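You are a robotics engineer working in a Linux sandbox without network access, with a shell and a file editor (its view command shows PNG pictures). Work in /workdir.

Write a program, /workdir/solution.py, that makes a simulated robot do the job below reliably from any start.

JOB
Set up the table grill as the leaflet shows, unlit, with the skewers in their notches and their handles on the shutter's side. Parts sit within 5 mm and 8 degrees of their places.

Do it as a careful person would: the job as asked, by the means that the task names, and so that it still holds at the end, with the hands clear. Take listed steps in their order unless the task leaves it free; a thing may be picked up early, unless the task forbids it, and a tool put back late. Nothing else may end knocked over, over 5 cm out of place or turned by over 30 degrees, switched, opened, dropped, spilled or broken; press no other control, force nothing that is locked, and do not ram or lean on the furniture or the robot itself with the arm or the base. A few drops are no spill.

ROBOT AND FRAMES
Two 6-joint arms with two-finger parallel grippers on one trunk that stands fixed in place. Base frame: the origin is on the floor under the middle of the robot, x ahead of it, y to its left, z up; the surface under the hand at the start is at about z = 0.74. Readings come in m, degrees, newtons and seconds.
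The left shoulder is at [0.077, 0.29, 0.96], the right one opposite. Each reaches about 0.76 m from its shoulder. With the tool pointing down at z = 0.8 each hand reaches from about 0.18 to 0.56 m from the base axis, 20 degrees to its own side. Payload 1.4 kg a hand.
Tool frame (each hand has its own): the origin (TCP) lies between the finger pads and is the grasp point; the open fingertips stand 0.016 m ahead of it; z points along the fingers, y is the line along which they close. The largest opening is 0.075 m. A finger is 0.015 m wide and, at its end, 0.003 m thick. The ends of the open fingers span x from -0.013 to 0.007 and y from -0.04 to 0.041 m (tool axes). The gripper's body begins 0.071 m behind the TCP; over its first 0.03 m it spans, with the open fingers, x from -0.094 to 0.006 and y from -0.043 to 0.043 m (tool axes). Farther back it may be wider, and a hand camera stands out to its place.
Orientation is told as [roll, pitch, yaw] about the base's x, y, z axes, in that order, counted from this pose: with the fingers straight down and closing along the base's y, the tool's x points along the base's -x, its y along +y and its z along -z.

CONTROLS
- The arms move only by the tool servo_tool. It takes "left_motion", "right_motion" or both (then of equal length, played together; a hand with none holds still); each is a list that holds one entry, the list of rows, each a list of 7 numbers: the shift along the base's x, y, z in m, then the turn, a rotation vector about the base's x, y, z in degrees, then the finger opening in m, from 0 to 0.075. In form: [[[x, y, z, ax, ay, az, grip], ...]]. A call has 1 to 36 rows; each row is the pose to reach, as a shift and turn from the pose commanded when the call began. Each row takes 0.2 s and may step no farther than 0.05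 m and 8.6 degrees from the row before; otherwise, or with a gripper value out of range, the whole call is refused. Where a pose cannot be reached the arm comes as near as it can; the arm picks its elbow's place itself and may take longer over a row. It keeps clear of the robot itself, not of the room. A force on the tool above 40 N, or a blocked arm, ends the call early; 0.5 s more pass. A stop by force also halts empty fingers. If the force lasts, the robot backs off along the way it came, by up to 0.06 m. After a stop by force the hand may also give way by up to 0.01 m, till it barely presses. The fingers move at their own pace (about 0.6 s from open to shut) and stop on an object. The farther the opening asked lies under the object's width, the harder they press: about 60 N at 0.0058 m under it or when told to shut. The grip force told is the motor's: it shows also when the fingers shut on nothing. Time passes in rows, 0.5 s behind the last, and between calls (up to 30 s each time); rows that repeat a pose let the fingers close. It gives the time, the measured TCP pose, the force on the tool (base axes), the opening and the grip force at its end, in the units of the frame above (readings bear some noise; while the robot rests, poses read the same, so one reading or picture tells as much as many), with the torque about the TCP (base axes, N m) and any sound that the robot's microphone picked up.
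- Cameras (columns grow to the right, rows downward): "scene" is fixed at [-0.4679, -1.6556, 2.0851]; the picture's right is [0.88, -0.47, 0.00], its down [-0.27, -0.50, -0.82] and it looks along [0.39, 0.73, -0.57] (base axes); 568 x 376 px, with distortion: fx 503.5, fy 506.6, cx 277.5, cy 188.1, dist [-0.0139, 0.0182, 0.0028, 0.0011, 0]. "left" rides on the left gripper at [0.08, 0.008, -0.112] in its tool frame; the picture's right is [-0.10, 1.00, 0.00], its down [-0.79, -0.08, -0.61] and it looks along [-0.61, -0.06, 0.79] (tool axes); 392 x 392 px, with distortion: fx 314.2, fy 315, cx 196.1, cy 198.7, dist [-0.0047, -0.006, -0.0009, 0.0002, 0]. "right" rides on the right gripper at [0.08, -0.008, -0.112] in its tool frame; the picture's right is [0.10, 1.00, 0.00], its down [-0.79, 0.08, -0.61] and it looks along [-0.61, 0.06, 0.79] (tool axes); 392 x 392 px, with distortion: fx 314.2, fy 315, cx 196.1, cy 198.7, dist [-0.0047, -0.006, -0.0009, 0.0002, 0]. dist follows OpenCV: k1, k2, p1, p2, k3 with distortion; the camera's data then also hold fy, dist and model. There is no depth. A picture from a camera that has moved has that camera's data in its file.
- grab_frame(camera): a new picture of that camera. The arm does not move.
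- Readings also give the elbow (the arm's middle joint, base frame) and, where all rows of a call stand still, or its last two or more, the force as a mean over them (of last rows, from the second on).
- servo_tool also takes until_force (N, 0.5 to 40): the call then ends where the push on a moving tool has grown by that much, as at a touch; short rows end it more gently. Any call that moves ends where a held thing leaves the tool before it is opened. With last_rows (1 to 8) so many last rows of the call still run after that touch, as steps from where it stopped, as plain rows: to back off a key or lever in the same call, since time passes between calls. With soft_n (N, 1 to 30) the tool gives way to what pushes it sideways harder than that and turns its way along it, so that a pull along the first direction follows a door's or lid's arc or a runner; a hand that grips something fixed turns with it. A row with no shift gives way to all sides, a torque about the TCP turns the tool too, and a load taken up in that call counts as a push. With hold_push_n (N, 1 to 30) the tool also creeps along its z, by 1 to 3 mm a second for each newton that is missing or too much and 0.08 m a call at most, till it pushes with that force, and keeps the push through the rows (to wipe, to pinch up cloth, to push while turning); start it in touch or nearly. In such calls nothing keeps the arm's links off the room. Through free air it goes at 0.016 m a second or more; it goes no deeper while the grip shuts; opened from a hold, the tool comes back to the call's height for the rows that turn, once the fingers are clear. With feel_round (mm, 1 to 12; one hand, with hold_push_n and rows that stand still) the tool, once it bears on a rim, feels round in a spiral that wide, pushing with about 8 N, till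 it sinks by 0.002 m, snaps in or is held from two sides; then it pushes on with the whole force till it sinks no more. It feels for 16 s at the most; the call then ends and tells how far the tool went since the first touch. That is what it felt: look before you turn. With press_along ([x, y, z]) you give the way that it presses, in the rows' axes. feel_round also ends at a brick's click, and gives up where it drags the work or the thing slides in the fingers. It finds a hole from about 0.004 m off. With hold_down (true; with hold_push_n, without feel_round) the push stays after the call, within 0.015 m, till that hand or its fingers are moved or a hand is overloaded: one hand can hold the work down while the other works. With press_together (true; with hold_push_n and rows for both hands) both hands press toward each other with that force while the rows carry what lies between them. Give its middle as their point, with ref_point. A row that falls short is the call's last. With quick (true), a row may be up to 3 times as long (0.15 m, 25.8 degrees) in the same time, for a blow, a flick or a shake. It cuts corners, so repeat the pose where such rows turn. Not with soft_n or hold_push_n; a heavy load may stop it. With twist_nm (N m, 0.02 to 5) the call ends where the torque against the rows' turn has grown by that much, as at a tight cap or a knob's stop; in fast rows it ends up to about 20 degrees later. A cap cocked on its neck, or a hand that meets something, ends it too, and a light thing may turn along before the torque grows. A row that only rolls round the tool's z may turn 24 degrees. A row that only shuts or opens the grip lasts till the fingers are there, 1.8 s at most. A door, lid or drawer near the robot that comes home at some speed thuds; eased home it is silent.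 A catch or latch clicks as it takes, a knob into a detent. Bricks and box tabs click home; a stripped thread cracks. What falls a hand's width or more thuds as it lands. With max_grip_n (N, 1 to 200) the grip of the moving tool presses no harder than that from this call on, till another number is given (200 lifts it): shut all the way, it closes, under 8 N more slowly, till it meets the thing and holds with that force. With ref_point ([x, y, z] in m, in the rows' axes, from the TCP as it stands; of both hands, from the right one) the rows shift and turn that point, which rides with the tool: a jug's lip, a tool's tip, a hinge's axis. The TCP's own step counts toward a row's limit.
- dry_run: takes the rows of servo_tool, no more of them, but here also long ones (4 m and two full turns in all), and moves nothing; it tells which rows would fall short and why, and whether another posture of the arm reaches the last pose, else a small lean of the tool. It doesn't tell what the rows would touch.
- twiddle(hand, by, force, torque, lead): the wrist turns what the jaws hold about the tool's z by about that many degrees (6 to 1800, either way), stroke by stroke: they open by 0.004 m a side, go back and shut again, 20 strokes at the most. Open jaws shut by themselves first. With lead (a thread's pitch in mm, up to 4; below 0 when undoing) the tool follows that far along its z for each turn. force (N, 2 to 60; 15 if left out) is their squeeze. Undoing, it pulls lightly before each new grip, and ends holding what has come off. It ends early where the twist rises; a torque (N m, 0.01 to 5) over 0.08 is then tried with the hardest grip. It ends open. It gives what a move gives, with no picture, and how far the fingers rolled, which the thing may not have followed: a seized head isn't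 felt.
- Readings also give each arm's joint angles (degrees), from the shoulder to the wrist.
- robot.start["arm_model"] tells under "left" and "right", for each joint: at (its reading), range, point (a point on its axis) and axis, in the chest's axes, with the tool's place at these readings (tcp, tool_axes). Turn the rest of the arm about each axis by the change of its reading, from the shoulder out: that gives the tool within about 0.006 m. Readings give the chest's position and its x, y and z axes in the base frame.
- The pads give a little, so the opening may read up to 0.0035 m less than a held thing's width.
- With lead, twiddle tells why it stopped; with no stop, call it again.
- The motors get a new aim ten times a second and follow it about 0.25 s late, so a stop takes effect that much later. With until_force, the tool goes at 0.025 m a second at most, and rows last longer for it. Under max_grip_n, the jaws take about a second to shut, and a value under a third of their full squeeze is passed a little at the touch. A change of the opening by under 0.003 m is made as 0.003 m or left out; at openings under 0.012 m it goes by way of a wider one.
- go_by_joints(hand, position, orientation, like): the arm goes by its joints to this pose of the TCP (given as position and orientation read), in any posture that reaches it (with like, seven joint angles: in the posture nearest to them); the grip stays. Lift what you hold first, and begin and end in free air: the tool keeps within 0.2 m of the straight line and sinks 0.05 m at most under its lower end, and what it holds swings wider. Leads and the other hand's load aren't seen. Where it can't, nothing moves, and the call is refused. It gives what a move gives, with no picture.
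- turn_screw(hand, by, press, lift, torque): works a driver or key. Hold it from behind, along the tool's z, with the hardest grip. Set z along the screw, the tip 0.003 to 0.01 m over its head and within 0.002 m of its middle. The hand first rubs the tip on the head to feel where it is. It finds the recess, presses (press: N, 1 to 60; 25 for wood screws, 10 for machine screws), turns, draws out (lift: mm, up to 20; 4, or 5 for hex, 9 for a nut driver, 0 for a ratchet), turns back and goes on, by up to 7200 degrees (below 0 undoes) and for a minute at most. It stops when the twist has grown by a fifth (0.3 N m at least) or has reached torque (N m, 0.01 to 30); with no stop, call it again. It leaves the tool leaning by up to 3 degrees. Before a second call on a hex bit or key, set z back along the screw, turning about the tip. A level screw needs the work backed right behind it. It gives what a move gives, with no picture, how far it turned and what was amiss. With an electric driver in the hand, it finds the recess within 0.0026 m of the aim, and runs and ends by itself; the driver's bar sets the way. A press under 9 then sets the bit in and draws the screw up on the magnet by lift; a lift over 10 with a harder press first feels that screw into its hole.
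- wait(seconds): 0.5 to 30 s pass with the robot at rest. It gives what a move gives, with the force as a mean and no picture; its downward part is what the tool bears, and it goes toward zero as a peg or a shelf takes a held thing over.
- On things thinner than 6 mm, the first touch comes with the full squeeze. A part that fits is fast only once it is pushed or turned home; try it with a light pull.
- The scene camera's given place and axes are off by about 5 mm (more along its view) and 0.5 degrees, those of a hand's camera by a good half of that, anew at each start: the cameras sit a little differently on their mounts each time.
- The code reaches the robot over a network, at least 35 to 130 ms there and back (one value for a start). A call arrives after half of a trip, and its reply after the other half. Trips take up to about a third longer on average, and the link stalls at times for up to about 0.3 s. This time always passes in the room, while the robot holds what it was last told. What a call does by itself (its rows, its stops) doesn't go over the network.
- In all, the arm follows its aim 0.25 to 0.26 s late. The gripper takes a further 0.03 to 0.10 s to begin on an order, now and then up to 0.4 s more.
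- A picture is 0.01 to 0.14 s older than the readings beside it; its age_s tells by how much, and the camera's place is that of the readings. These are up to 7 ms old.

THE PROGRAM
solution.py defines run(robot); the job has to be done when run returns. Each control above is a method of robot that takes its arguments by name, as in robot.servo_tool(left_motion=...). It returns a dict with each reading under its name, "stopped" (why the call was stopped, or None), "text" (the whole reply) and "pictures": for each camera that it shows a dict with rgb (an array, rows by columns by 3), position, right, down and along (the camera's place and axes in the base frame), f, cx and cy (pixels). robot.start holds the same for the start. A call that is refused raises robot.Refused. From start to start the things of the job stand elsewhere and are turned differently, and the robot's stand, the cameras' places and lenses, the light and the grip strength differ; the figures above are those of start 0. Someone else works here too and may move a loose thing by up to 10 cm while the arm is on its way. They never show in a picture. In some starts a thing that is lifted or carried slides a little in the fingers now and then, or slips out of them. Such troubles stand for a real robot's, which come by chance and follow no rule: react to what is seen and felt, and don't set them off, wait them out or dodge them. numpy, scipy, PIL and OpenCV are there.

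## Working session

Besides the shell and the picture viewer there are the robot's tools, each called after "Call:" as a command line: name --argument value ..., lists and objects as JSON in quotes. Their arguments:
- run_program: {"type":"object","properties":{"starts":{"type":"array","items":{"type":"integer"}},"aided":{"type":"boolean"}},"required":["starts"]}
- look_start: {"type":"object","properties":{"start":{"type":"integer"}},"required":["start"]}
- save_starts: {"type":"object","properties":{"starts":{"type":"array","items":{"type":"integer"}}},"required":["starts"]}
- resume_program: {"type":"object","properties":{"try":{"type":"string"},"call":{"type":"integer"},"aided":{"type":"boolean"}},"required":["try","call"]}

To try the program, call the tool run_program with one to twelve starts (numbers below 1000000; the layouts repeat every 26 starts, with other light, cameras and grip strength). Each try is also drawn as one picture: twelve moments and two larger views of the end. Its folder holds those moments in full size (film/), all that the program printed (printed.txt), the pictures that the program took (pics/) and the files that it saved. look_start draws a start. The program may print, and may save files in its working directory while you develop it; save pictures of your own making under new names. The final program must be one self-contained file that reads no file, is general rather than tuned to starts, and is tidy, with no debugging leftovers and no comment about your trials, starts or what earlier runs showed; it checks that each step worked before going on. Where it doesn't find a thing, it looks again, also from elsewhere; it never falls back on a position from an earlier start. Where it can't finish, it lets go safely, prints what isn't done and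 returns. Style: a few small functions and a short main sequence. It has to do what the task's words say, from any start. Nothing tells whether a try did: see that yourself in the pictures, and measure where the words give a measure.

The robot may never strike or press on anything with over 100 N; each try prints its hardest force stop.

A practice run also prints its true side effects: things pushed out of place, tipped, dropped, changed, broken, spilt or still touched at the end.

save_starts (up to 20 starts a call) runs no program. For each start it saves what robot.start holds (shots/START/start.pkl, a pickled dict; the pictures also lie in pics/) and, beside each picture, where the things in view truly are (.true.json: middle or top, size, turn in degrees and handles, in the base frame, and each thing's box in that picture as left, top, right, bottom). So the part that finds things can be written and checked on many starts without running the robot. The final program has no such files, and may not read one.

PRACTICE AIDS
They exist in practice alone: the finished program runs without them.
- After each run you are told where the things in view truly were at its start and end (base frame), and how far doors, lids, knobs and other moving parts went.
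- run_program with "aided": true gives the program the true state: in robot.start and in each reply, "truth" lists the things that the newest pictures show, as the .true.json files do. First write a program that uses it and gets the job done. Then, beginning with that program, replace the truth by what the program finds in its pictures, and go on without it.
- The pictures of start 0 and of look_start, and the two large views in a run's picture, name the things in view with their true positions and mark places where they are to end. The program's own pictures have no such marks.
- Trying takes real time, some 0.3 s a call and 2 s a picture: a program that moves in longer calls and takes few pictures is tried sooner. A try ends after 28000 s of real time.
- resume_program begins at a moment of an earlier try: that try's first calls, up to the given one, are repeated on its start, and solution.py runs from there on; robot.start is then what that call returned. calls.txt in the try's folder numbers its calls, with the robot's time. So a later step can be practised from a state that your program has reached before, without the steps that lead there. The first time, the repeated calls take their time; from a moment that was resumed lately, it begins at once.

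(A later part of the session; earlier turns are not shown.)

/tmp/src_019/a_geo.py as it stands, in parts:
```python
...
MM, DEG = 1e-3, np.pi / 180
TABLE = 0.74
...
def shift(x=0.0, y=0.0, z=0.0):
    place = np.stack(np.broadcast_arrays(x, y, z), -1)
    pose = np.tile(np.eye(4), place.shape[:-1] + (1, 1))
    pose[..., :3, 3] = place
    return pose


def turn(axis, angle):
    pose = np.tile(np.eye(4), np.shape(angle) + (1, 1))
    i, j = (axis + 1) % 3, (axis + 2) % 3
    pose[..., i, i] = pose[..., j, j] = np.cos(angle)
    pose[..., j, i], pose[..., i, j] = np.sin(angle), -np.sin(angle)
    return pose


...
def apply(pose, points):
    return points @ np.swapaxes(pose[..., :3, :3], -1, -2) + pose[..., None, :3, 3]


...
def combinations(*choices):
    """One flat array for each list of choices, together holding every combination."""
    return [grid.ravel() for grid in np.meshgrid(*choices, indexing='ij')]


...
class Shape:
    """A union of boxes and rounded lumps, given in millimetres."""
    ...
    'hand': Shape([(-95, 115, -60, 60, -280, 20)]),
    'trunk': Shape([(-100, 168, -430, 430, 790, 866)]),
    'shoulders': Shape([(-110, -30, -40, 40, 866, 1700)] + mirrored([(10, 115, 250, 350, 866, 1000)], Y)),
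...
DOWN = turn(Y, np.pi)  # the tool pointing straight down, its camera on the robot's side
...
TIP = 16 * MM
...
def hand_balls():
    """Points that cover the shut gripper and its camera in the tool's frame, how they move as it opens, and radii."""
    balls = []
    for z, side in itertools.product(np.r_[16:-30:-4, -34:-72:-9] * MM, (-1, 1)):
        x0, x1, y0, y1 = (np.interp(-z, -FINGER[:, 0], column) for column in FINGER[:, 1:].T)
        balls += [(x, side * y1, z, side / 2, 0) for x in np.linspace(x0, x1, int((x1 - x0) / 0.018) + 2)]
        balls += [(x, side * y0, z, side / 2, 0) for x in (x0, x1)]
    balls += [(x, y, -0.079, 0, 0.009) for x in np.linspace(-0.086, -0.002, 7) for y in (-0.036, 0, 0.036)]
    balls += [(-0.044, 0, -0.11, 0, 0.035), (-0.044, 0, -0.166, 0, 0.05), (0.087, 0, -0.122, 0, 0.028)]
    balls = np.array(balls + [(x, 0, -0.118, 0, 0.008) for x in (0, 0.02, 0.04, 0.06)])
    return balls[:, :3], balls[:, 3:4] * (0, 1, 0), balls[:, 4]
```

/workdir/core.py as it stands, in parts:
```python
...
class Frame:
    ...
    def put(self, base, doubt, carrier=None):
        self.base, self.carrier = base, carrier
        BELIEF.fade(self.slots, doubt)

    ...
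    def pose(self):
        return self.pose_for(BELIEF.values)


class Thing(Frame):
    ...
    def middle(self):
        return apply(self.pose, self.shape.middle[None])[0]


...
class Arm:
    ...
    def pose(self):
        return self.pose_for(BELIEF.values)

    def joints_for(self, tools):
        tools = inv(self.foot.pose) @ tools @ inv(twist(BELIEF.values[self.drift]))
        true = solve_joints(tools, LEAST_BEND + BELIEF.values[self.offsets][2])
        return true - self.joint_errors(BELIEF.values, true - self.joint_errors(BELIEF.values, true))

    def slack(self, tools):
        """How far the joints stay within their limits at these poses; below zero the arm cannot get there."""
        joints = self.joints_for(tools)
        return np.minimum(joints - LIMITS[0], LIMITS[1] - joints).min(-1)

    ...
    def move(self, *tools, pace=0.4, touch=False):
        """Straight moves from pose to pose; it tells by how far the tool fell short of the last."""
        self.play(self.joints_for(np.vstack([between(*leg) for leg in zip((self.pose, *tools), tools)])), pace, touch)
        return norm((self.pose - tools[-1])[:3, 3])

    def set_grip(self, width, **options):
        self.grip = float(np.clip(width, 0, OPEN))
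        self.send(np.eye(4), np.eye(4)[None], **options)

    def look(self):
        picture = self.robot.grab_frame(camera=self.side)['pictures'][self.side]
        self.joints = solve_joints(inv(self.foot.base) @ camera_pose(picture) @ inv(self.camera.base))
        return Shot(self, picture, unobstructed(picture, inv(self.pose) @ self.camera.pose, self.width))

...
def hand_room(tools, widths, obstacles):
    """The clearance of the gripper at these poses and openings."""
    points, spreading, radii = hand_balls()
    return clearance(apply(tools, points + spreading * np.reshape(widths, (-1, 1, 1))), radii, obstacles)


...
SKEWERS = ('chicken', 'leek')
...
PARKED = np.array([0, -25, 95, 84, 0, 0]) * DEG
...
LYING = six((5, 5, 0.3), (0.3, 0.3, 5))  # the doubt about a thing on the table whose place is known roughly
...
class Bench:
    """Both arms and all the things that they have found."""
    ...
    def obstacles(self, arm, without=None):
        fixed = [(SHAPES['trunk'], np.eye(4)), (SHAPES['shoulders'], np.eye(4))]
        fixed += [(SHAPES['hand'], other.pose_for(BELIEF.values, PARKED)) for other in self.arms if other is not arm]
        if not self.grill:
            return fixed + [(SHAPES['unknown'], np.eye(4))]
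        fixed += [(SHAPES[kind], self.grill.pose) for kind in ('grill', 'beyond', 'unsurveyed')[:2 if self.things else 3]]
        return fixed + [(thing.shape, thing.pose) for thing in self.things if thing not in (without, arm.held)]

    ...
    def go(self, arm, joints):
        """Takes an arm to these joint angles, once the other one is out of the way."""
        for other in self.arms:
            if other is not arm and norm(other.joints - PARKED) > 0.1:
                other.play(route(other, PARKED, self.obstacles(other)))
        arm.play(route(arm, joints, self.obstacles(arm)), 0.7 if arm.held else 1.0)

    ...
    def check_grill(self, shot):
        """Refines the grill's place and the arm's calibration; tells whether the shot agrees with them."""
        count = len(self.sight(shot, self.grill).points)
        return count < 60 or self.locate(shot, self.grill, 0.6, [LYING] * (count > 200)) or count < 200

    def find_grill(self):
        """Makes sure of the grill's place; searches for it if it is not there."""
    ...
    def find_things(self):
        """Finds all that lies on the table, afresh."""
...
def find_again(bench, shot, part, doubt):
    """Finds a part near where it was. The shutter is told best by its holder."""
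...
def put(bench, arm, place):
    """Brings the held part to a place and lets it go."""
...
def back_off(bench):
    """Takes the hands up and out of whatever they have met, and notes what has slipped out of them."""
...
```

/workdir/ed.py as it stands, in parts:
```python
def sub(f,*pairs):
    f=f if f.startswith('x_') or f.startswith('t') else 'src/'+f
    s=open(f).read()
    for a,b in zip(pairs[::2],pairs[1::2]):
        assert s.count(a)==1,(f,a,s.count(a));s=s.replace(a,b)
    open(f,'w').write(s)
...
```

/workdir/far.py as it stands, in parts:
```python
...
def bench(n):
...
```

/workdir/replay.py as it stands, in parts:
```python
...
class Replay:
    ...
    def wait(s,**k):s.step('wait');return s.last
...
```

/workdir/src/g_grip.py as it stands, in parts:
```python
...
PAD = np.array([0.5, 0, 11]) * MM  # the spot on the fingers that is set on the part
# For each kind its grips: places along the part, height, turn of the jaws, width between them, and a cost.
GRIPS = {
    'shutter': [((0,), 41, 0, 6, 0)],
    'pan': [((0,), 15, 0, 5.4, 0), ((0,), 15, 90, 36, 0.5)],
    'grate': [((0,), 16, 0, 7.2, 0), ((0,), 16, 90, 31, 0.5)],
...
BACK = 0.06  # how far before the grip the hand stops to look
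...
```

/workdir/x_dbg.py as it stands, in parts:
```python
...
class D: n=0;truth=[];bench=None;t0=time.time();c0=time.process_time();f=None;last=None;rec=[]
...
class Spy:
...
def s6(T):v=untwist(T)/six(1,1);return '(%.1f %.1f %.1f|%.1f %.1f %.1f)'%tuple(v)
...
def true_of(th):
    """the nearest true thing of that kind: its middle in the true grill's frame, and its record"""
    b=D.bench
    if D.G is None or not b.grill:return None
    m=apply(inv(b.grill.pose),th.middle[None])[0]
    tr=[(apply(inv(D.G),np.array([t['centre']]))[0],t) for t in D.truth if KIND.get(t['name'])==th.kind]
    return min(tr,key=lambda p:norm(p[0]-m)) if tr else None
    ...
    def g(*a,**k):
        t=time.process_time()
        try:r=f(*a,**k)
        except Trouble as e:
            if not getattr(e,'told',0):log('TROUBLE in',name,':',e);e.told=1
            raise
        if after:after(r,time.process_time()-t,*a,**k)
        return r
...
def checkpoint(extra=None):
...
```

```bash
cd /workdir && export OMP_NUM_THREADS=1 && grep -h "before release\|inspected" runs/01[89]_*/log.txt | grep -B1 "inspected \(chicken\|leek\)" | grep -v "^--" | sed 's/.*tilt //' | paste - - | tr '\t\n' '> '; PYTHONPATH=. python - <<'E'
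from ed import *
sub('a_geo.py',"(0.087, 0, -0.122, 0, 0.028)","(0.087, 0, -0.122, 0, 0.021)","'trunk': Shape([(-100, 168, -430, 430, 790, 866)])","'trunk': Shape([(-100, 175, -430, 430, 783, 873)])")
sub('g_grip.py',"GRIPS = {\n","GRIPS = {\n    'grill': [((-122, 122), 91, 90, 16, 0)],\n")
E
cat > x_tow.py <<'E'
def grip_test(bench,arm,part,x,z,w,lean,skew,squeeze):
    tilt,flip=combinations(np.arange(-20,50,5),(0,180))
    H=shift(x*MM,0,z*MM)@turn(Z,(flip+skew)*DEG)@turn(X,lean*DEG*np.cos(flip*DEG))@turn(Y,-tilt*DEG)@DOWN@shift(*-PAD);op=(w/np.cos(skew*DEG)+9+.4*abs(skew))*MM
    tools=part.pose@H;dn=np.array([5.5*MM,op/2+2.5*MM,TIP])*abs(tools[:,Z,:3]);rise=(part.pose[Z,3]+4*MM-tools[:,Z,3]+dn.sum(-1)).clip(0,5*MM);tools=shift(z=rise)@tools
    ok=np.flatnonzero((arm.slack(tools)>0)&(hand_room(tools,op,bench.obstacles(arm,part))>0.5*MM))
    if not len(ok):print('  no way',part.kind,x,lean);return
    i=ok[abs(tilt[ok]).argmin()];g=inv(part.pose)@tools[i]
    arm.set_grip(op);bench.go(arm,arm.joints_for(part.pose@g@shift(z=-BACK)));find_again(bench,arm.look(),part,LYING/2)
    arm.move(part.pose@g@shift(z=-.025));find_again(bench,arm.look(),part,LYING/5)
    arm.move(part.pose@g@shift(z=-.008));m=arm.move(part.pose@g);t0=arm.pose
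    arm.set_grip(0,max_grip_n=squeeze);w1=arm.width;arm.look();a=true_of(part)[1]
    arm.move(shift(z=.03)@t0);arm.robot.wait(seconds=3);arm.look();b=true_of(part)[1]
    arm.move(shift(z=.002)@t0);arm.set_grip(op);arm.move(arm.pose@shift(z=-.05));shot=arm.look();c=true_of(part)[1]
    print(' ',part.kind,'x',x,'lean',lean,'skew',skew,'tilt',tilt[i],'rise %.1f miss %.1f w %.1f'%(rise[i]*1000,m*1000,w1*1000),'|',' '.join('z%.0f y%.0f t%d'%(t['centre'][2]*1000-740,t['yaw'],t['tilt']) for t in(a,b,c)))
    t=c;T=shift(t['centre'][0],t['centre'][1],t['foot_top_z'][0])@turn(Z,t['yaw']*DEG+90*DEG)@shift(0.017)
    P=bench.grill.pose@inv(D.G)@T;part.put(shift(*P[:2,3],part.pose[Z,3])@turn(Z,np.arctan2(P[1,0],P[0,0])),LYING)
def slide_test(bench,arm,end,d):
    grill=bench.grill;tilt,flip=combinations(np.arange(-20,50,5),(0,180))
    tools=grill.pose@shift(end*.122,0,.091)@turn(Z,(90+flip)*DEG)@turn(Y,-tilt*DEG)@DOWN@shift(*-PAD)
    ok=np.flatnonzero((arm.slack(tools)>3*DEG)&(hand_room(tools,.032,bench.obstacles(arm))>3*MM));i=ok[abs(tilt[ok]).argmin()];g=inv(grill.pose)@tools[i]
    arm.set_grip(.032);bench.go(arm,arm.joints_for(grill.pose@g@shift(z=-BACK)));bench.check_grill(arm.look());G0=D.G
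    arm.move(grill.pose@g@shift(z=-.01));arm.move(grill.pose@g);arm.set_grip(0,max_grip_n=200);f0=arm.force
    d=np.array(d)*MM;w=end*.122*d[1]/(.09**2+.122**2);new=grill.pose@shift(d[0],d[1]-w*end*.122)@turn(Z,w);target=new@g;lag=np.zeros(3)
    for _ in range(3):
        arm.move(shift(*lag)@target,pace=.15,touch=True);lag+=(target-arm.pose)[:3,3]*(1,1,0);arm.look();print('   lag',lag*1000,'F',arm.force-f0,s6(inv(G0)@D.G),true_of(grill)[1]['tilt'])
    arm.move(arm.pose);arm.set_grip(.032);arm.move(shift(z=.05)@arm.pose);arm.look();print('  planned',s6(inv(grill.pose)@new),'true',s6(inv(G0)@D.G))
    grill.put(grill.pose@inv(G0)@D.G,LYING);bench.find_grill()
def run(robot):
    robot=Spy(robot);bench=Bench(robot)
    bench.find_grill();bench.find_things();checkpoint()
    def near(p):return min(bench.arms,key=lambda a:norm(p.middle-a.foot.base[:3,3]))
    def inward(p):return -np.sign(p.pose[:2,1]@(near(p).foot.base[:2,3]-p.middle[:2]))
    s=min((t for t in bench.things if t.kind in SKEWERS and t.pose[Z,3]<TABLE+.002),key=lambda p:-abs(apply(inv(bench.grill.pose),p.middle[None])[0,0]));i=inward(s)
    for t in[(0,11.5,28,24*i,0,10),(0,11.5,28,32*i,0,10),(-85,10.5,9,32*i,0,10),(0,11.5,28,24*i,20,10),(54,10.5,3.5,40*i,0,10)]:
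        try:grip_test(bench,near(s),s,*t)
        except Trouble as e:print('  trouble',e);back_off(bench)
    try:
        slide_test(bench,bench.arms[0],-1,(15,-25));slide_test(bench,bench.arms[0],-1,(-15,25))
    except Trouble as e:print('  trouble',e);back_off(bench)
    for a in bench.arms:bench.go(a,PARKED)
E
python build.py x_dbg.py x_tow.py && python -c "import solution"
```

```text
1>0 2>0 2>0 3>0 2>0 0>0 3>0 5>0 2>0 1>0 3>0 1>0 2>0 11>11 11>11 1>0 1>0 1>0 2>0 1>0 2>0 1>0 11>11 4>0 3>0 1>0 4>0 19>0 
```

Call:
run_program --starts '[9,17]' --aided true

```text
start 9: the program ran to its end; ended at 235 s after 151 calls; force stops 0; side effects: gr skewer2 broken; picture: runs/021_start9/film.png
truly, at the start (base frame, m): ash pan middle [0.654, -0.219, 0.752], turned 89.0 degrees; fire grate middle [0.322, -0.274, 0.752], turned -98.0 degrees; fire grate middle [0.514, -0.27, 0.752], turned -91.0 degrees; charcoal stick middle [0.346, -0.385, 0.751], turned -13.0 degrees; charcoal stick middle [0.689, -0.384, 0.751], turned 36.0 degrees; charcoal stick middle [0.347, -0.024, 0.751], turned 97.0 degrees; charcoal stick middle [0.386, -0.152, 0.751], turned 77.0 degrees; vent shutter middle [0.29, 0.208, 0.766], turned -98.0 degrees; skewer rail middle [0.295, -0.027, 0.752], turned -90.0 degrees; skewer rail middle [0.263, 0.01, 0.752], turned 90.0 degrees; chicken skewer middle [0.39, 0.225, 0.754], turned 0.0 degrees; leek skewer middle [0.534, 0.225, 0.754], turned 0.0 degrees; chicken skewer middle [0.687, 0.297, 0.75], turned 170.0 degrees; leek skewer middle [0.65, 0.082, 0.75], turned -28.0 degrees; chicken skewer middle [0.486, 0.225, 0.754], turned 0.0 degrees; shutter holder middle [0.29, 0.208, 0.748], turned -98.0 degrees
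truly, at the end (base frame, m): ash pan middle [0.654, -0.219, 0.752], turned 89.0 degrees; fire grate middle [0.322, -0.274, 0.752], turned -98.0 degrees; fire grate middle [0.514, -0.27, 0.752], turned -91.0 degrees; charcoal stick middle [0.346, -0.385, 0.751], turned -13.0 degrees; charcoal stick middle [0.689, -0.384, 0.751], turned 36.0 degrees; charcoal stick middle [0.347, -0.024, 0.751], turned 97.0 degrees; charcoal stick middle [0.386, -0.152, 0.751], turned 77.0 degrees; vent shutter middle [0.29, 0.208, 0.766], turned -98.0 degrees; skewer rail middle [0.295, -0.027, 0.752], turned -90.0 degrees; skewer rail middle [0.263, 0.01, 0.752], turned 90.0 degrees; chicken skewer middle [0.39, 0.225, 0.754], turned 0.0 degrees; leek skewer middle [0.534, 0.225, 0.754], turned 0.0 degrees; chicken skewer middle [0.688, 0.302, 0.75], turned -167.0 degrees; leek skewer middle [0.65, 0.082, 0.75], turned -28.0 degrees; chicken skewer middle [0.486, 0.225, 0.754], turned 0.0 degrees; shutter holder middle [0.29, 0.208, 0.748], turned -98.0 degrees
  chicken x 0 lean 24.0 skew 0 tilt 0 rise 5.0 miss 2.1 w 27.4 | z11 y171 t1 z36 y171 t1 z10 y171 t0
  chicken x 0 lean 32.0 skew 0 tilt 0 rise 5.0 miss 1.5 w 27.4 | z10 y171 t0 z37 y171 t0 z10 y172 t0
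  chicken x -85 lean 32.0 skew 0 tilt -20 rise 5.0 miss 1.1 w 6.5 | z12 y172 t1 z38 y172 t1 z10 y170 t5
  chicken x 0 lean 24.0 skew 20 tilt -5 rise 5.0 miss 1.7 w 22.8 | z10 y-170 t4 z37 y-170 t3 z10 y-169 t5
  chicken x 54 lean 40.0 skew 0 tilt 0 rise 3.0 miss 1.5 w 2.7 | z10 y-167 t8 z38 y-167 t32 z10 y-167 t5
   lag [-8.4 -9.9  0. ] F [ 4.9  7.5 -2.8] (2.6 -7.0 0.0|0.0 0.0 4.0) 0
   lag [ -8.3 -16.    0. ] F [ 4.  10.2 -3. ] (5.4 -10.0 0.0|0.0 0.0 6.0) 0
   lag [ -3.1 -19.5   0. ] F [-7.6 17.1 -3.4] (7.3 -13.0 0.0|0.0 0.0 7.0) 0
  planned (15.0 -8.8 0.0|-0.0 -0.0 7.6) true (7.3 -13.0 0.0|0.0 0.0 7.0)
   lag [16.7  8.2  0. ] F [-5.  -8.2 -1.9] (-3.9 -1.5 0.0|0.0 0.0 -3.0) 0
   lag [26.6 10.8  0. ] F [ -4.9 -11.    0.8] (-7.8 -2.0 0.0|0.0 0.0 -5.0) 0
   lag [35.4 11.8  0. ] F [  2.9 -14.8   4. ] (-9.7 -1.8 0.0|0.0 0.0 -6.0) 0
  planned (-15.0 8.8 0.0|-0.0 -0.0 -7.6) true (-9.7 -1.8 0.0|0.0 0.0 -6.0)

start 17: the program ran to its end; ended at 204 s after 145 calls; force stops 0; side effects: none; picture: runs/021_start17/film.png
truly, at the start (base frame, m): ash pan middle [0.593, -0.237, 0.752], turned -84.0 degrees; fire grate middle [0.265, -0.207, 0.752], turned -86.0 degrees; fire grate middle [0.411, -0.199, 0.752], turned -85.0 degrees; charcoal stick middle [0.312, -0.323, 0.751], turned -145.0 degrees; charcoal stick middle [0.459, -0.317, 0.751], turned -162.0 degrees; charcoal stick middle [0.356, 0.107, 0.751], turned 84.0 degrees; charcoal stick middle [0.597, -0.049, 0.751], turned 73.0 degrees; vent shutter middle [0.256, 0.31, 0.766], turned -93.0 degrees; skewer rail middle [0.246, 0.047, 0.752], turned 83.0 degrees; skewer rail middle [0.303, 0.01, 0.752], turned -95.0 degrees; chicken skewer middle [0.338, 0.28, 0.754], turned -1.0 degrees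; leek skewer middle [0.482, 0.278, 0.754], turned -1.0 degrees; chicken skewer middle [0.386, 0.28, 0.754], turned -1.0 degrees; leek skewer middle [0.706, 0.312, 0.75], turned -6.0 degrees; chicken skewer middle [0.523, 0.255, 0.754], turned 180.0 degrees; clay table grill middle [0.46, 0.013, 0.79], turned -90.0 degrees
truly, at the end (base frame, m): ash pan middle [0.593, -0.237, 0.752], turned -84.0 degrees; fire grate middle [0.265, -0.207, 0.752], turned -86.0 degrees; fire grate middle [0.411, -0.199, 0.752], turned -85.0 degrees; charcoal stick middle [0.312, -0.323, 0.751], turned -145.0 degrees; charcoal stick middle [0.459, -0.317, 0.751], turned -162.0 degrees; charcoal stick middle [0.356, 0.107, 0.751], turned 84.0 degrees; charcoal stick middle [0.597, -0.049, 0.751], turned 73.0 degrees; vent shutter middle [0.256, 0.31, 0.766], turned -93.0 degrees; skewer rail middle [0.246, 0.047, 0.752], turned 83.0 degrees; skewer rail middle [0.303, 0.01, 0.752], turned -95.0 degrees; chicken skewer middle [0.338, 0.28, 0.754], turned -1.0 degrees; leek skewer middle [0.482, 0.278, 0.754], turned -1.0 degrees; chicken skewer middle [0.386, 0.28, 0.754], turned -1.0 degrees; leek skewer middle [0.712, 0.317, 0.75], turned 17.0 degrees; chicken skewer middle [0.523, 0.255, 0.754], turned 180.0 degrees; shutter holder middle [0.256, 0.31, 0.748], turned -93.0 degrees
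  leek x 0 lean -24.0 skew 0 tilt 35 rise 5.0 miss 3.1 w 26.4 | z10 y-7 t0 z38 y-7 t1 z10 y-7 t0
  leek x 0 lean -32.0 skew 0 tilt 0 rise 5.0 miss 1.8 w 26.7 | z10 y-7 t0 z37 y-7 t1 z10 y-7 t0
  leek x -85 lean -32.0 skew 0 tilt 0 rise 3.8 miss 2.0 w 0.0 | z10 y3 t0 z10 y3 t0 z10 y3 t0
  trouble stopped in row 3 (left hand): the held thing left the tool; the commanded pose is now the measured one
  leek x 54 lean -40.0 skew 0 tilt 0 rise 2.9 miss 1.2 w 0.0 | z10 y17 t0 z10 y17 t0 z10 y17 t0
   lag [-20.7 -12.2   0. ] F [15.3  4.1  4.2] (0.0 0.0 0.0|0.0 0.0 0.0) 0
   lag [-25.5 -18.6   0. ] F [14.6  9.   5.5] (3.6 -6.0 0.0|0.0 0.0 4.0) 0
   lag [-25.3 -23.    0. ] F [10.3 11.9  3.5] (5.5 -9.0 0.0|0.0 0.0 5.0) 0
  planned (15.0 -8.8 0.0|0.0 0.0 7.6) true (5.5 -9.0 0.0|0.0 0.0 5.0)
   lag [9.8 7.2 0. ] F [-10.4  -4.3  -2.4] (-5.2 5.5 0.0|0.0 0.0 -4.0) 0
   lag [13.6 10.6  0. ] F [-8.1 -6.7 -2.4] (-7.8 8.7 0.0|0.0 0.0 -5.0) 0
   lag [12.2 10.5  0. ] F [ 0.8 -9.8 -0.5] (-11.5 11.1 0.0|0.0 0.0 -6.0) 0
  planned (-15.0 8.8 0.0|-0.0 0.0 -7.6) true (-11.5 11.1 0.0|0.0 0.0 -6.0)
```

```bash
cd /workdir; ls; wc -l src/*.py; cat build.py
```

```text
build.py
cam.py
cases
ch.py
ch2.py
ch3.py
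ch4.py
ch5.py
ch6.py
core.py
cs.py
drawlay.py
ds.py
e1.py
e2.py
e3.py
ed.py
en.py
f1.py
f2.py
far.py
far2.py
far3.py
g1.py
g2.pkl
g2.py
g3.pkl
g3.py
g4.pkl
g4.py
hs.py
j1.py
j2.py
kin.py
l1.py
l2.py
l3.py
lay.py
layouts.pkl
lg.py
lib0.py
mklay.py
mv.py
ov.py
p1.py
p2.pkl
p2.py
pg.py
pics
plot.py
replay.py
rp.py
rpl.py
runs
sheet.py
shots
sk1.py
sk2.py
sk3.py
sk4.py
solution.py
src
start0
t1.py
t10.py
t11.py
t12.py
t13.py
t14.py
t15.py
t16.py
t2.py
t3.py
t4.py
t5.py
t6.py
t7.py
t8.py
t9.py
truth.py
u1.py
u2.py
u3.py
u4.py
u5.py
view
x_dbg.py
x_fric.py
x_main.py
x_survey.py
x_tow.py
  285 src/a_geo.py
  180 src/b_see.py
  214 src/c_arm.py
   91 src/d_plan.py
   99 src/e_find.py
  170 src/f_bench.py
  136 src/g_grip.py
  282 src/h_hand.py
 1457 total
import glob,sys
src=''.join(open(f).read() for f in sorted(glob.glob('/workdir/src/[a-y]_*.py')))
open('/workdir/core.py','w').write(src)
if len(sys.argv)>1:
    open('/workdir/solution.py','w').write(src+''.join('\n\n'+open(f).read() for f in sys.argv[1:] if f!='final'))
```

```bash
cd /workdir; cat src/h_hand.py
```

```text
# ---------------------------------------------------------------- taking and placing

# The leaflet's steps: each part's kind and its place, seen from the grill.
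STEPS = ([('shutter', shift(0, -70.2 * MM, 16.6 * MM)), ('pan', shift(0, 0, 20.5 * MM))]
         + [('grate', shift(x * MM, 0, 46 * MM)) for x in (-57.5, 57.5)]
         + [('charcoal', shift(x * MM, y * MM, 51.3 * MM)) for y in (23.5, -23.5) for x in (-56, 56)]
         + [('rail', shift(0, y * MM, 86.6 * MM)) for y in (43, -43)]
         + [(kind, shift(x * MM, 0, 95.6 * MM) @ turn(Z, 90 * DEG)) for kind, x in zip(3 * SKEWERS, range(-88, 89, 44))])
# How a part is fed into its guides, one corner first: the height of their mouth and how deep the corner dips; then,
# along x and y, the part's slant, how far it first keeps off the low side, and how far it is then pressed towards it.
GUIDES = {
    'shutter': (45, 4, (8, 0), (3, 0), (3.5, 0)),
    'pan': (46, 6, (3, 8), (4, 4), (6, 6)),
    'grate': (100, 6, (0, 7), (0, 4), (0, 5)),
    'rail': (100, 4, (0, 14), (0, 3.5), (0, 3.5)),
}
ASTRAY = six(4, 4), six(10, 10)  # how far a part may lie from where it was put
SQUEEZE = {'chicken': 10, 'leek': 10, 'charcoal': 30}  # newtons; the other parts bear the full grip


def free_spots(bench, part):
    """Places on the table, in easy reach, where a part may be set down for a new grip."""
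    x, y, yaw = RNG.uniform((0.27, -0.4, -np.pi), (0.56, 0.55, np.pi), (400, 3)).T
    spots = shift(x, y, TABLE) @ turn(Z, yaw)
    lifted = apply(shift(z=0.03) @ spots, part.shape.skin)
    around = [(shape, shift(z=0.03) @ pose) for shape, pose in bench.obstacles(bench.arms[0], part)]
    on_table = apply(inv(bench.grill.pose), lifted)[..., Y].min(1) > WORK_PLACE[2] + 0.03
    return spots[on_table & (clearance(lifted, 0.0, around) > 0.02)][:12]


def plan_carry(bench, parts, place):
    """The first carry of the best way to get one of the parts to the place, and the grip for it."""
    spots, holds, widths, _ = grips(parts[0].kind)
    ends = {arm: place_stop(bench, arm, parts, place, spots @ holds, widths) for arm in bench.arms}
    picks = [pick_stop(bench, arm, part, part.pose) for part in parts for arm in bench.arms]
    plans = [[(pick, ends[pick.arm])] for pick in picks]
    if cheapest(plans, 7)[0] > 7 and parts[0].kind != 'shutter':
        _, (easiest,), _ = cheapest([[(pick,)] for pick in picks])
        for spot in free_spots(bench, easiest.part):
            firsts = [(pick, place_stop(bench, pick.arm, [pick.part], spot, spots @ holds, widths))
                      for pick in picks if pick.part is easiest.part]
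            seconds = [(pick_stop(bench, arm, easiest.part, spot), ends[arm]) for arm in bench.arms]
            plans += itertools.product(firsts, seconds)
    return cheapest(plans)[1:]


def lifted(tool, pose):
    """The tool's pose once it has lifted a part at this pose clear of the table or of the grill."""
    return shift(z=0.04 if pose[Z, 3] < TABLE + 0.01 else max(TABLE + 0.115 - pose[Z, 3], 0.04)) @ tool


def find_again(bench, shot, part, doubt):
    """Finds a part near where it was. The shutter is told best by its holder."""
    was, thing = part.middle, part.carrier or part
    if thing is bench.grill:
        found = bench.check_grill(shot) and bench.locate(shot, part, 0.5, ASTRAY)
    else:
        BELIEF.widen(thing.slots, doubt)
        found = bench.locate(shot, thing, 0.6, [3 * LYING]) and (thing is part or bench.locate(shot, part))
    if not found or norm(part.middle - was) > 0.02:
        raise Trouble('the %s is not where it was' % part.kind)


def reach_for(bench, pick, grip):
    """Brings the open hand before a part and looks closely; tells whether there is still room for the grip."""
    arm, part = pick.arm, pick.part
    tool, _, opening = pick.best(grip)
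    way = inv(pick.pose) @ tool @ shift(z=-np.array([0, 0.01, 0.025, BACK]))
    planned = hand_room(part.pose @ way, opening, bench.obstacles(arm)).min()
    arm.set_grip(opening)
    bench.go(arm, arm.joints_for(part.pose @ way[-1]))
    shot = arm.look()
    find_again(bench, shot, part, LYING / 2)
    for other in bench.things:
        if other is not part and other.carrier is None and other.kind != 'leaflet' and hand_room(
                tool[None], opening, [(other.shape, other.pose)])[0] < 0.015 and len(bench.sight(shot, other).points) > 50:
            bench.locate(shot, other, 0.7, [LYING])
    room = hand_room(part.pose @ way, opening, bench.obstacles(arm)).min()
    return room > min(planned - 0.5 * MM, 3.5 * MM) and arm.slack(part.pose @ way).min() > -DEG


def take(bench, pick, grip):
    """Grips the part before the hand and lifts it."""
    arm, part, grasp = pick.arm, pick.part, inv(pick.pose) @ pick.best(grip)[0]
    spot, hold, width, _ = (table[grip] for table in grips(part.kind))
    bench.failed_grips.append(part.pose @ grasp)
    for back in (0.025, 0.008):
        if arm.move(part.pose @ grasp @ shift(z=-back)) > 8 * MM:
            raise Trouble('something is in the way to the %s' % part.kind)
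        if back > 0.01:
            find_again(bench, arm.look(), part, LYING / 5)
    if arm.move(part.pose @ grasp) > 5 * MM:
        raise Trouble('the fingers did not get round the %s' % part.kind)
    miss, up = untwist(inv(part.pose @ grasp) @ arm.pose), lifted(arm.pose, part.pose)
    arm.set_grip(0, max_grip_n=SQUEEZE.get(part.kind, 200))
    if not width - 4.5 * MM < arm.width < width + 6 * MM:
        raise Trouble('the %s was not gripped well' % part.kind)
    arm.held, pose = part, inv(spot @ hold @ twist(miss * (1, 0, 1, 0, 1, 0)))
    part.put(pose, sliding(pose, 1, 0.7) + (six(0.3, 0.5) if part.kind in GUIDES else six(0.7, 2)), arm)
    arm.move(up)
    bench.failed_grips.pop()


def sliding(pose, millimetres, degrees):
    """The doubt about a part that has this pose in the hand and may slide and swivel between the pads.

    Depth gets little of it: the camera can hardly tell it.
    """
    axes = np.abs(pose[:3, :3]).round()
    return six(axes[X] * millimetres + axes[Z] * millimetres / 4, axes[Y] * degrees)


def look_with_load(bench, shot):
    """Finds how the held part lies between the pads, and where the grill is."""
    part = shot.arm.held
    bench.locate(shot, part, 0.5, [sliding(part.base, 3, 4), sliding(part.base, 6, 12)])
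    if not bench.check_grill(shot):
        raise Trouble('the grill is not where it was')


def entry(part, release, sides, share):
    """The poses that feed a part into its guides, low towards the sides and with a share of its full slant."""
    mouth, dip, slant, off, press = (np.array(measure) * MM for measure in GUIDES[part.kind])
    up = np.r_[np.where(slant, share * sides * np.tan(slant / MM * DEG), release[:2, Z]), 1]
    slanted = release @ twist(np.r_[0, 0, 0, np.cross((0, 0, 1), up @ release[:3, :3])])
    slanted = shift(-0.1 * release[X, 3], 0, mouth - dip - apply(slanted, part.shape.foot)[:, Z].min()) @ slanted
    level = shift(-0.1 * release[X, 3], 0, max(mouth - dip - 2 * MM - apply(release, part.shape.foot)[:, Z].max(), 0)) @ release
    off, press = -share * sides * off, share * sides * press
    return np.array([shift(*off, dip + 5 * MM) @ slanted, shift(*off) @ slanted, shift(*press) @ slanted, shift(*press) @ level])


def way_in(bench, arm, release):
    """The poses of the held part, seen from the grill, from just over its place to within its guides, if it has any."""
    part = arm.held
    if part.kind not in GUIDES or norm(release[:2, 3]) > 0.08:
        return [shift(z=5 * MM) @ release]

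    def cost(choice):
        tools = bench.grill.pose @ entry(part, release, *choice) @ inv(part.pose) @ arm.pose
        room, slack = hand_room(tools, arm.width, bench.obstacles(arm)).min(), arm.slack(tools).min()
        return max(4 - room / MM, 0) ** 2 + max(2 - slack / DEG, 0) ** 2 - 12 * choice[1] + RNG.uniform()
    choices = itertools.product(np.array([(1, 1), (1, -1), (-1, 1), (-1, -1)]), (1, 0.6, 0.2))
    choice = min(choices, key=cost)
    log('  entry', choice)
    return entry(part, release, *choice)


def lower(bench, arm, release, rise):
    """Takes the held part down to a pose seen from the grill; tells whether it got there."""
    def aim(pose):
        return bench.grill.pose @ pose @ inv(arm.held.pose) @ arm.pose

    def miss(pose):
        return apply(inv(bench.grill.pose) @ arm.held.pose, arm.held.shape.foot) - apply(pose, arm.held.shape.foot)
    (first, *inside), way = way_in(bench, arm, release), rise @ bench.grill.pose[:3, :3] / rise[Z]
    bench.go(arm, arm.joints_for(aim(shift(*way * max(release[Z, 3] + rise[Z] - first[Z, 3], 0.025)) @ first)))
    arm.move(aim(shift(*way * 0.018) @ first))
    look_with_load(bench, arm.look())
    for height in (7 * MM, 0):
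        if arm.move(aim(shift(*way * height) @ first)) > 8 * MM:
            return False
    if inside:
        arm.move(*map(aim, inside), pace=0.08, touch=True)
        log('  inside', miss(inside[-1]).mean(0) * 1000, 'top %.1f' % (miss(inside[-1])[:, Z].max() * 1000))
        if miss(inside[-1])[:, Z].mean() > 6 * MM:
            return False
    for pose in shift(z=np.arange(0, (inside or [first])[-1][Z, 3] - release[Z, 3] + 1e-6, 0.018)[::-1]) @ release:
        arm.move(aim(pose), pace=0.25, touch=True)
        if miss(pose)[:, Z].mean() > 6 * MM:
            return False
    look_with_load(bench, arm.look())
    log('  bottom', arm.held.kind, miss(release).mean(0) * 1000, 'top %.1f' % (miss(release)[:, Z].max() * 1000))
    return miss(release)[:, Z].max() < 6 * MM and norm(miss(release).mean(0)[:2]) < (5 if inside else 2.5) * MM


def put(bench, arm, place):
    """Brings the held part to a place and lets it go."""
    part, place = arm.held, inv(bench.grill.pose) @ place

    def plan():
        hold, width = inv(part.pose) @ arm.pose, arm.width + 1.5 * MM
        _, (stop,), _ = cheapest([[(place_stop(bench, arm, [part], bench.grill.pose @ place, hold[None], np.array([width])),)]])
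        return stop.best(0)
    for _ in range(4):
        tool, rise, _ = plan()
        look_with_load(bench, bench.look_at(arm, bench.grill, near=shift(*rise) @ tool))
        tool, rise, opening = plan()
        release = inv(bench.grill.pose) @ tool @ inv(arm.pose) @ part.pose
        log('  release', s6(inv(place) @ release), 'opening %.0f' % (opening * 1000))
        if lower(bench, arm, release, rise):
            return let_go(bench, arm, place @ turn(Z, np.pi * (release[X, :2] @ place[X, :2] < 0)), opening, rise)
        arm.move(shift(*rise * min((TABLE + 0.125 - part.pose[Z, 3]) / rise[Z], 1)) @ arm.pose)
    raise Trouble('the %s does not go into its place' % part.kind)


def let_go(bench, arm, place, opening, rise):
    part, arm.held = arm.held, None
    if place[Z, 3] > 5 * MM:
        part.put(place, RESTING[part.kind], bench.grill)
    else:
        part.put(bench.grill.pose @ place, LYING)
    arm.set_grip(opening)
    arm.move(shift(*rise) @ arm.pose)
    arm.set_grip(OPEN if hand_room(arm.pose[None], OPEN, bench.obstacles(arm))[0] > 5 * MM else opening)


def inspect(bench, arm, part):
    """Finds where a part has come to rest in the grill, from more sides if that does not seem to be its place."""
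    place, shots, sights = part.base, [], []
    for _ in range(4):
        shots.append(bench.look_at(arm, part, unlike=shots))
        if bench.check_grill(shots[-1]):
            sights.append(bench.sight(shots[-1], part, bench.grill.pose @ place))
            move, left, share, _ = fit_with_leeway(sights, np.diag(RESTING[part.kind] ** 2), ASTRAY)
            log('  inspect', part.kind, '%.2f' % share, s6(twist(move)))
            part.put(place @ twist(move), np.sqrt(np.diag(left)) + six(0.5, 0.3), bench.grill)
            if seated(part) and share > 0.85 - 0.1 * len(sights) or len(sights) >= 3 and share > 0.55:
                return
    bench.things.remove(part)
    raise Trouble('the %s is not where it was put' % part.kind)


def seated(part, places=STEPS):
    """Whether a part sits at one of the places that are meant for its kind."""
    if getattr(part.carrier, 'kind', None) != 'grill':
        return False
    poses = inv([place for kind, place in places if kind == part.kind]) @ inv(part.carrier.pose) @ part.pose
    along = poses[:, X, X] if part.kind in SKEWERS else abs(poses[:, X, X])
    askew, tilt = (4, 5) if part.kind in GUIDES else (6, 30)
    off = norm(apply(poses, part.shape.middle[None])[:, 0] - part.shape.middle, axis=1)
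    return np.any((off < min(3.8 + 0.4 * part.corrections, 5) * MM) & (along > np.cos(askew * DEG)) & (poses[:, Z, Z] > np.cos(tilt * DEG)))


def pending(bench):
    return [(kind, place) for kind, place in STEPS
            if not any(seated(part, [(kind, place)]) for part in bench.things if part.kind == kind)]


def advance(bench, kind, place):
    """Carries one part to the place, or to where it can be gripped better."""
    parts = [part for part in bench.things if part.kind == kind and not seated(part)]
    astray = [part for part in parts if part.carrier is bench.grill]
    if not parts:
        raise Trouble('no %s was found' % kind)
    for part in astray:
        part.corrections += 1
    for _ in range(4):
        (pick, end), grip = plan_carry(bench, astray or parts, bench.grill.pose @ place)
        if reach_for(bench, pick, grip):
            break
    else:
        raise Trouble('no room to grip the %s' % kind)
    take(bench, pick, grip)
    put(bench, pick.arm, end.pose)
    if pick.part.carrier:
        inspect(bench, pick.arm, pick.part)
    log('PLACED', kind, s6(inv(end.pose) @ pick.part.pose), seated(pick.part))


def back_off(bench):
    """Takes the hands up and out of whatever they have met, and notes what has slipped out of them."""
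    for arm in bench.arms:
        if arm.held:
            arm.note(arm.robot.wait(seconds=1.5))
            if arm.width < 2.5 * MM:
                bench.things.remove(arm.held)
                arm.held = None
        if arm.grip == 0 and not arm.held:
            arm.set_grip(arm.width + 8 * MM)
        if arm.pose[Z, 3] < TABLE + 0.13:
            arm.move(lifted(arm.pose, arm.held.pose) if arm.held else arm.pose @ shift(z=-0.04))


def empty_hands(bench):
    for arm in bench.arms:
        if arm.held:
            put(bench, arm, free_spots(bench, arm.held)[0])
        if hand_room(arm.pose[None], OPEN, bench.obstacles(arm))[0] < 5 * MM:
            bench.go(arm, PARKED)
        arm.set_grip(OPEN)
```

```bash
cd /workdir; cat src/g_grip.py
```

```text
# ---------------------------------------------------------------- choosing a grip

PAD = np.array([0.5, 0, 11]) * MM  # the spot on the fingers that is set on the part
# For each kind its grips: places along the part, height, turn of the jaws, width between them, and a cost.
GRIPS = {
    'grill': [((-122, 122), 91, 90, 16, 0)],
    'shutter': [((0,), 41, 0, 6, 0)],
    'pan': [((0,), 15, 0, 5.4, 0), ((0,), 15, 90, 36, 0.5)],
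    'grate': [((0,), 16, 0, 7.2, 0), ((0,), 16, 90, 31, 0.5)],
    'charcoal': [((0,), 11, 0, 25, 0), ((-24, 24), 11, 0, 24, 0.6), ((-34, 34), 11, 0, 22, 4)],
    'rail': [((0,), 16, 0, 9, 0.3), ((-22, 22), 18, 0, 9, 0)],
    'chicken': [((0,), 11.5, 0, 28, 0), ((-23, 25), 11.5, 0, 28, 0.7), ((-92, -78), 10.5, 0, 9, 6),
                ((-60, -48, 48, 59), 10.5, 0, 3.5, 9)],
}
GRIPS['leek'] = GRIPS['chicken']
BACK = 0.06  # how far before the grip the hand stops to look


@lru_cache(maxsize=None)
def grips(kind):
    """Each grip's spot on the part, the tool's pose at that spot, the part's width there and the grip's cost.

    Jaws that come leaning right a part as they shut; only charcoal, being round, stays as it lies.
    """
    leans = range(-30, 31, 10) if kind == 'charcoal' else [0]
    rows = [(x, z, yaw + flip, lean, tilt, width, cost + (tilt / 40) ** 2 * (1 + (tilt < 0)) + (lean / 20) ** 2)
            for xs, z, yaw, width, cost in GRIPS[kind] for x in xs for flip in (0, 180) for lean in leans
            for tilt in range(-40, 56, 5)]
    x, z, yaw, lean, tilt, widths, costs = (np.array(rows) * (MM, MM, DEG, DEG, DEG, MM, 1)).T
    return shift(x, 0, z) @ turn(Z, yaw), turn(X, lean) @ turn(Y, -tilt) @ DOWN @ shift(*-PAD), widths, costs


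@lru_cache(maxsize=None)
def releases(kind):
    """Poses in which a part may be let go, seen from its place, and their costs."""
    if kind == 'shutter':
        lean, depth = np.array([(6, 14), (9, 12), (12, 9), (15, 7), (18, 5)]).T
        poses = shift(0, 4.7 * MM, (28.4 - depth) * MM) @ turn(X, lean * DEG) @ shift(y=-3 * MM)
        return poses, (lean / 12) ** 2
    if kind == 'rail':
        lean, depth = combinations(np.arange(-12, 25, 4), (7, 10))
        depth = np.minimum(depth, 70 / (abs(lean) + 1)) * MM
        poses = shift(z=13.4 * MM - depth / 2) @ turn(X, lean * DEG) @ shift(z=-depth / 2)
        return poses, (lean / 8) ** 2 + 0.7 * (depth < 8 * MM)
    most, ease = (32, 16) if kind in SKEWERS else (12, 9 if kind == 'charcoal' else 5)
    lean, drop = combinations(np.arange(-most, most + 1, 4), np.array((1, 4, 8, 13, 20)) - 2 * (kind == 'charcoal'))
    shape = SHAPES[kind]
    rolled = shift(y=-shape.middle[Z] * lean * DEG * (kind == 'charcoal'))  # it rolls back as it settles
    poses = rolled @ shift(z=shape.middle[Z]) @ turn(X, lean * DEG) @ shift(z=-shape.middle[Z])
    sunk = 0 if kind in SKEWERS else -apply(poses, shape.skin)[..., Z].min(1)
    return shift(z=drop * MM + sunk) @ poses, (lean / ease) ** 2 + (drop / 6) ** 2


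class Stop:
    """The ways to have the hand at one end of a carry: rows are grips, columns their variants.

    Their clearance is worked out only as they come into question.
    """

    def __init__(self, arm, part, pose, tools, costs, approaches, openings, obstacles, wanted):
        self.arm, self.part, self.pose, self.tools, self.obstacles, self.wanted = arm, part, pose, tools, obstacles, wanted
        self.openings = np.broadcast_to(openings, costs.shape)
        self.approaches = np.broadcast_to(approaches, costs.shape + (3,))
        slack = arm.slack(tools) / DEG
        self.costs = np.where(slack > 0, costs + (1 - slack / 8).clip(0) ** 2, np.inf)
        self.checked, self.least = np.isinf(self.costs), self.costs.min(1)

    def best(self, grip):
        """The tool's pose, the way that it comes from and its opening, in the grip's cheapest variant."""
        variant = grip, self.costs[grip].argmin()
        return self.tools[variant], self.approaches[variant], self.openings[variant]

    def check(self, grip):
        """Whether the grip's cheapest variant has been checked; if not, a few more are."""
        order = np.argsort(self.costs[grip])
        if self.checked[grip, order[0]]:
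            return True
        batch = grip, order[~self.checked[grip, order]][:32]
        room = hand_room(self.tools[batch], self.openings[batch], self.obstacles)
        good = np.flatnonzero(room > self.wanted - 5 * MM)
        offsets = np.linspace(0.15, 1, 6)[:, None, None] ** 2 * self.approaches[batch][good]
        ways = shift(*np.moveaxis(offsets, -1, 0)) @ self.tools[batch][good]
        on_way = hand_room(ways.reshape(-1, 4, 4), np.tile(self.openings[batch][good], 6), self.obstacles).reshape(6, -1)
        room[good] = np.minimum(room[good], np.where(self.arm.slack(ways) > 0, on_way, -1).min(0))
        lack = (self.wanted - room).clip(0) / (5 * MM)
        self.costs[batch] += np.where(lack < 1, 4 * lack ** 2, np.inf)
        self.checked[batch], self.least[grip] = True, self.costs[grip].min()
        return False


def pick_stop(bench, arm, part, pose, daring=False):
    """Ways to take a part that lies at the pose, with jaws that may come askew or leaning; far more so if daring."""
    spots, holds, widths, costs = grips(part.kind)
    leans = np.arange(-24 - 16 * daring, 25 + 16 * daring, 8) if part.kind != 'charcoal' else [0]
    lean, skew, spare = combinations(leans, np.arange(-20 - 30 * daring, 21 + 30 * daring, 10), (8, 16))
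    tools = pose @ spots[:, None] @ turn(Z, skew * DEG) @ turn(X, lean * DEG) @ holds[:, None]
    openings = (widths[:, None] / np.cos(skew * DEG) + (spare + 0.4 * abs(skew)) * MM).clip(0, OPEN).round(3)
    downward = np.stack(np.broadcast_arrays(5.5 * MM, openings / 2 + 2.5 * MM, TIP), -1) * abs(tools[..., Z, :3])
    rise = (pose[Z, 3] + 4 * MM - tools[..., Z, 3] + downward.sum(-1)).clip(0, 5 * MM)  # keeps the tips off the table
    tools = shift(z=rise) @ tools
    costs = costs[:, None] + (lean / 12) ** 2 + (skew / 12) ** 2 + (rise / (4 * MM)) ** 2 + 0.3 * (spare < 16)
    for failed in bench.failed_grips:
        costs = costs + 2 * np.exp(-norm(untwist(inv(failed) @ tools) / six(25, 20), axis=-1) ** 2)
    obstacles = bench.obstacles(arm, part) + [(Shape(part.shape.cores / MM), pose)]
    return Stop(arm, part, pose, tools, costs, -BACK * tools[..., :3, Z], openings, obstacles, 5.5 * MM)


def place_stop(bench, arm, parts, place, holds, widths):
    """Ways to bring one of the parts, held in these ways, to a place."""
    part = parts[0]
    poses, costs = releases(part.kind)
    if part.kind not in SKEWERS:
        poses, costs = np.vstack([poses, poses @ turn(Z, np.pi)]), np.r_[costs, costs]
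    poses, spare = place @ np.vstack([poses, poses]), np.repeat((4, 10), len(poses)) * MM
    costs = np.r_[costs + 0.4, costs]
    tools, rises = poses @ holds[:, None], np.maximum(TABLE + 0.115 - poses[:, Z, 3], 0.03)[:, None]
    ups = poses[:, :3, Z] if part.kind == 'shutter' else np.eye(3)[Z] + 0.5 * (poses[:, :3, Z] - np.eye(3)[Z]) * (
        part.kind == 'charcoal')
    return Stop(arm, part, place, tools, np.tile(costs, (len(holds), 1)), ups * rises,
                widths[:, None] + spare, bench.obstacles(arm, part), 4 * MM)


def cheapest(plans, limit=np.inf):
    """The cheapest plan's cost, its first carry and the grip for that. A plan is a list of carries, a carry of stops."""
    while True:
        totals = [[sum(stop.least for stop in carry) for carry in plan] for plan in plans]
        costs = [sum(map(np.min, total)) + 4 * (len(total) - 1) for total in totals]
        if min(costs) > limit:
            return np.inf, None, None
        if min(costs) > 50:
            raise Trouble('no way to handle the %s' % plans[0][0][0].part.kind)
        best = np.argmin(costs)
        if all([stop.check(total.argmin()) for carry, total in zip(plans[best], totals[best]) for stop in carry]):
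            return costs[best], plans[best][0], totals[best][0].argmin()
```

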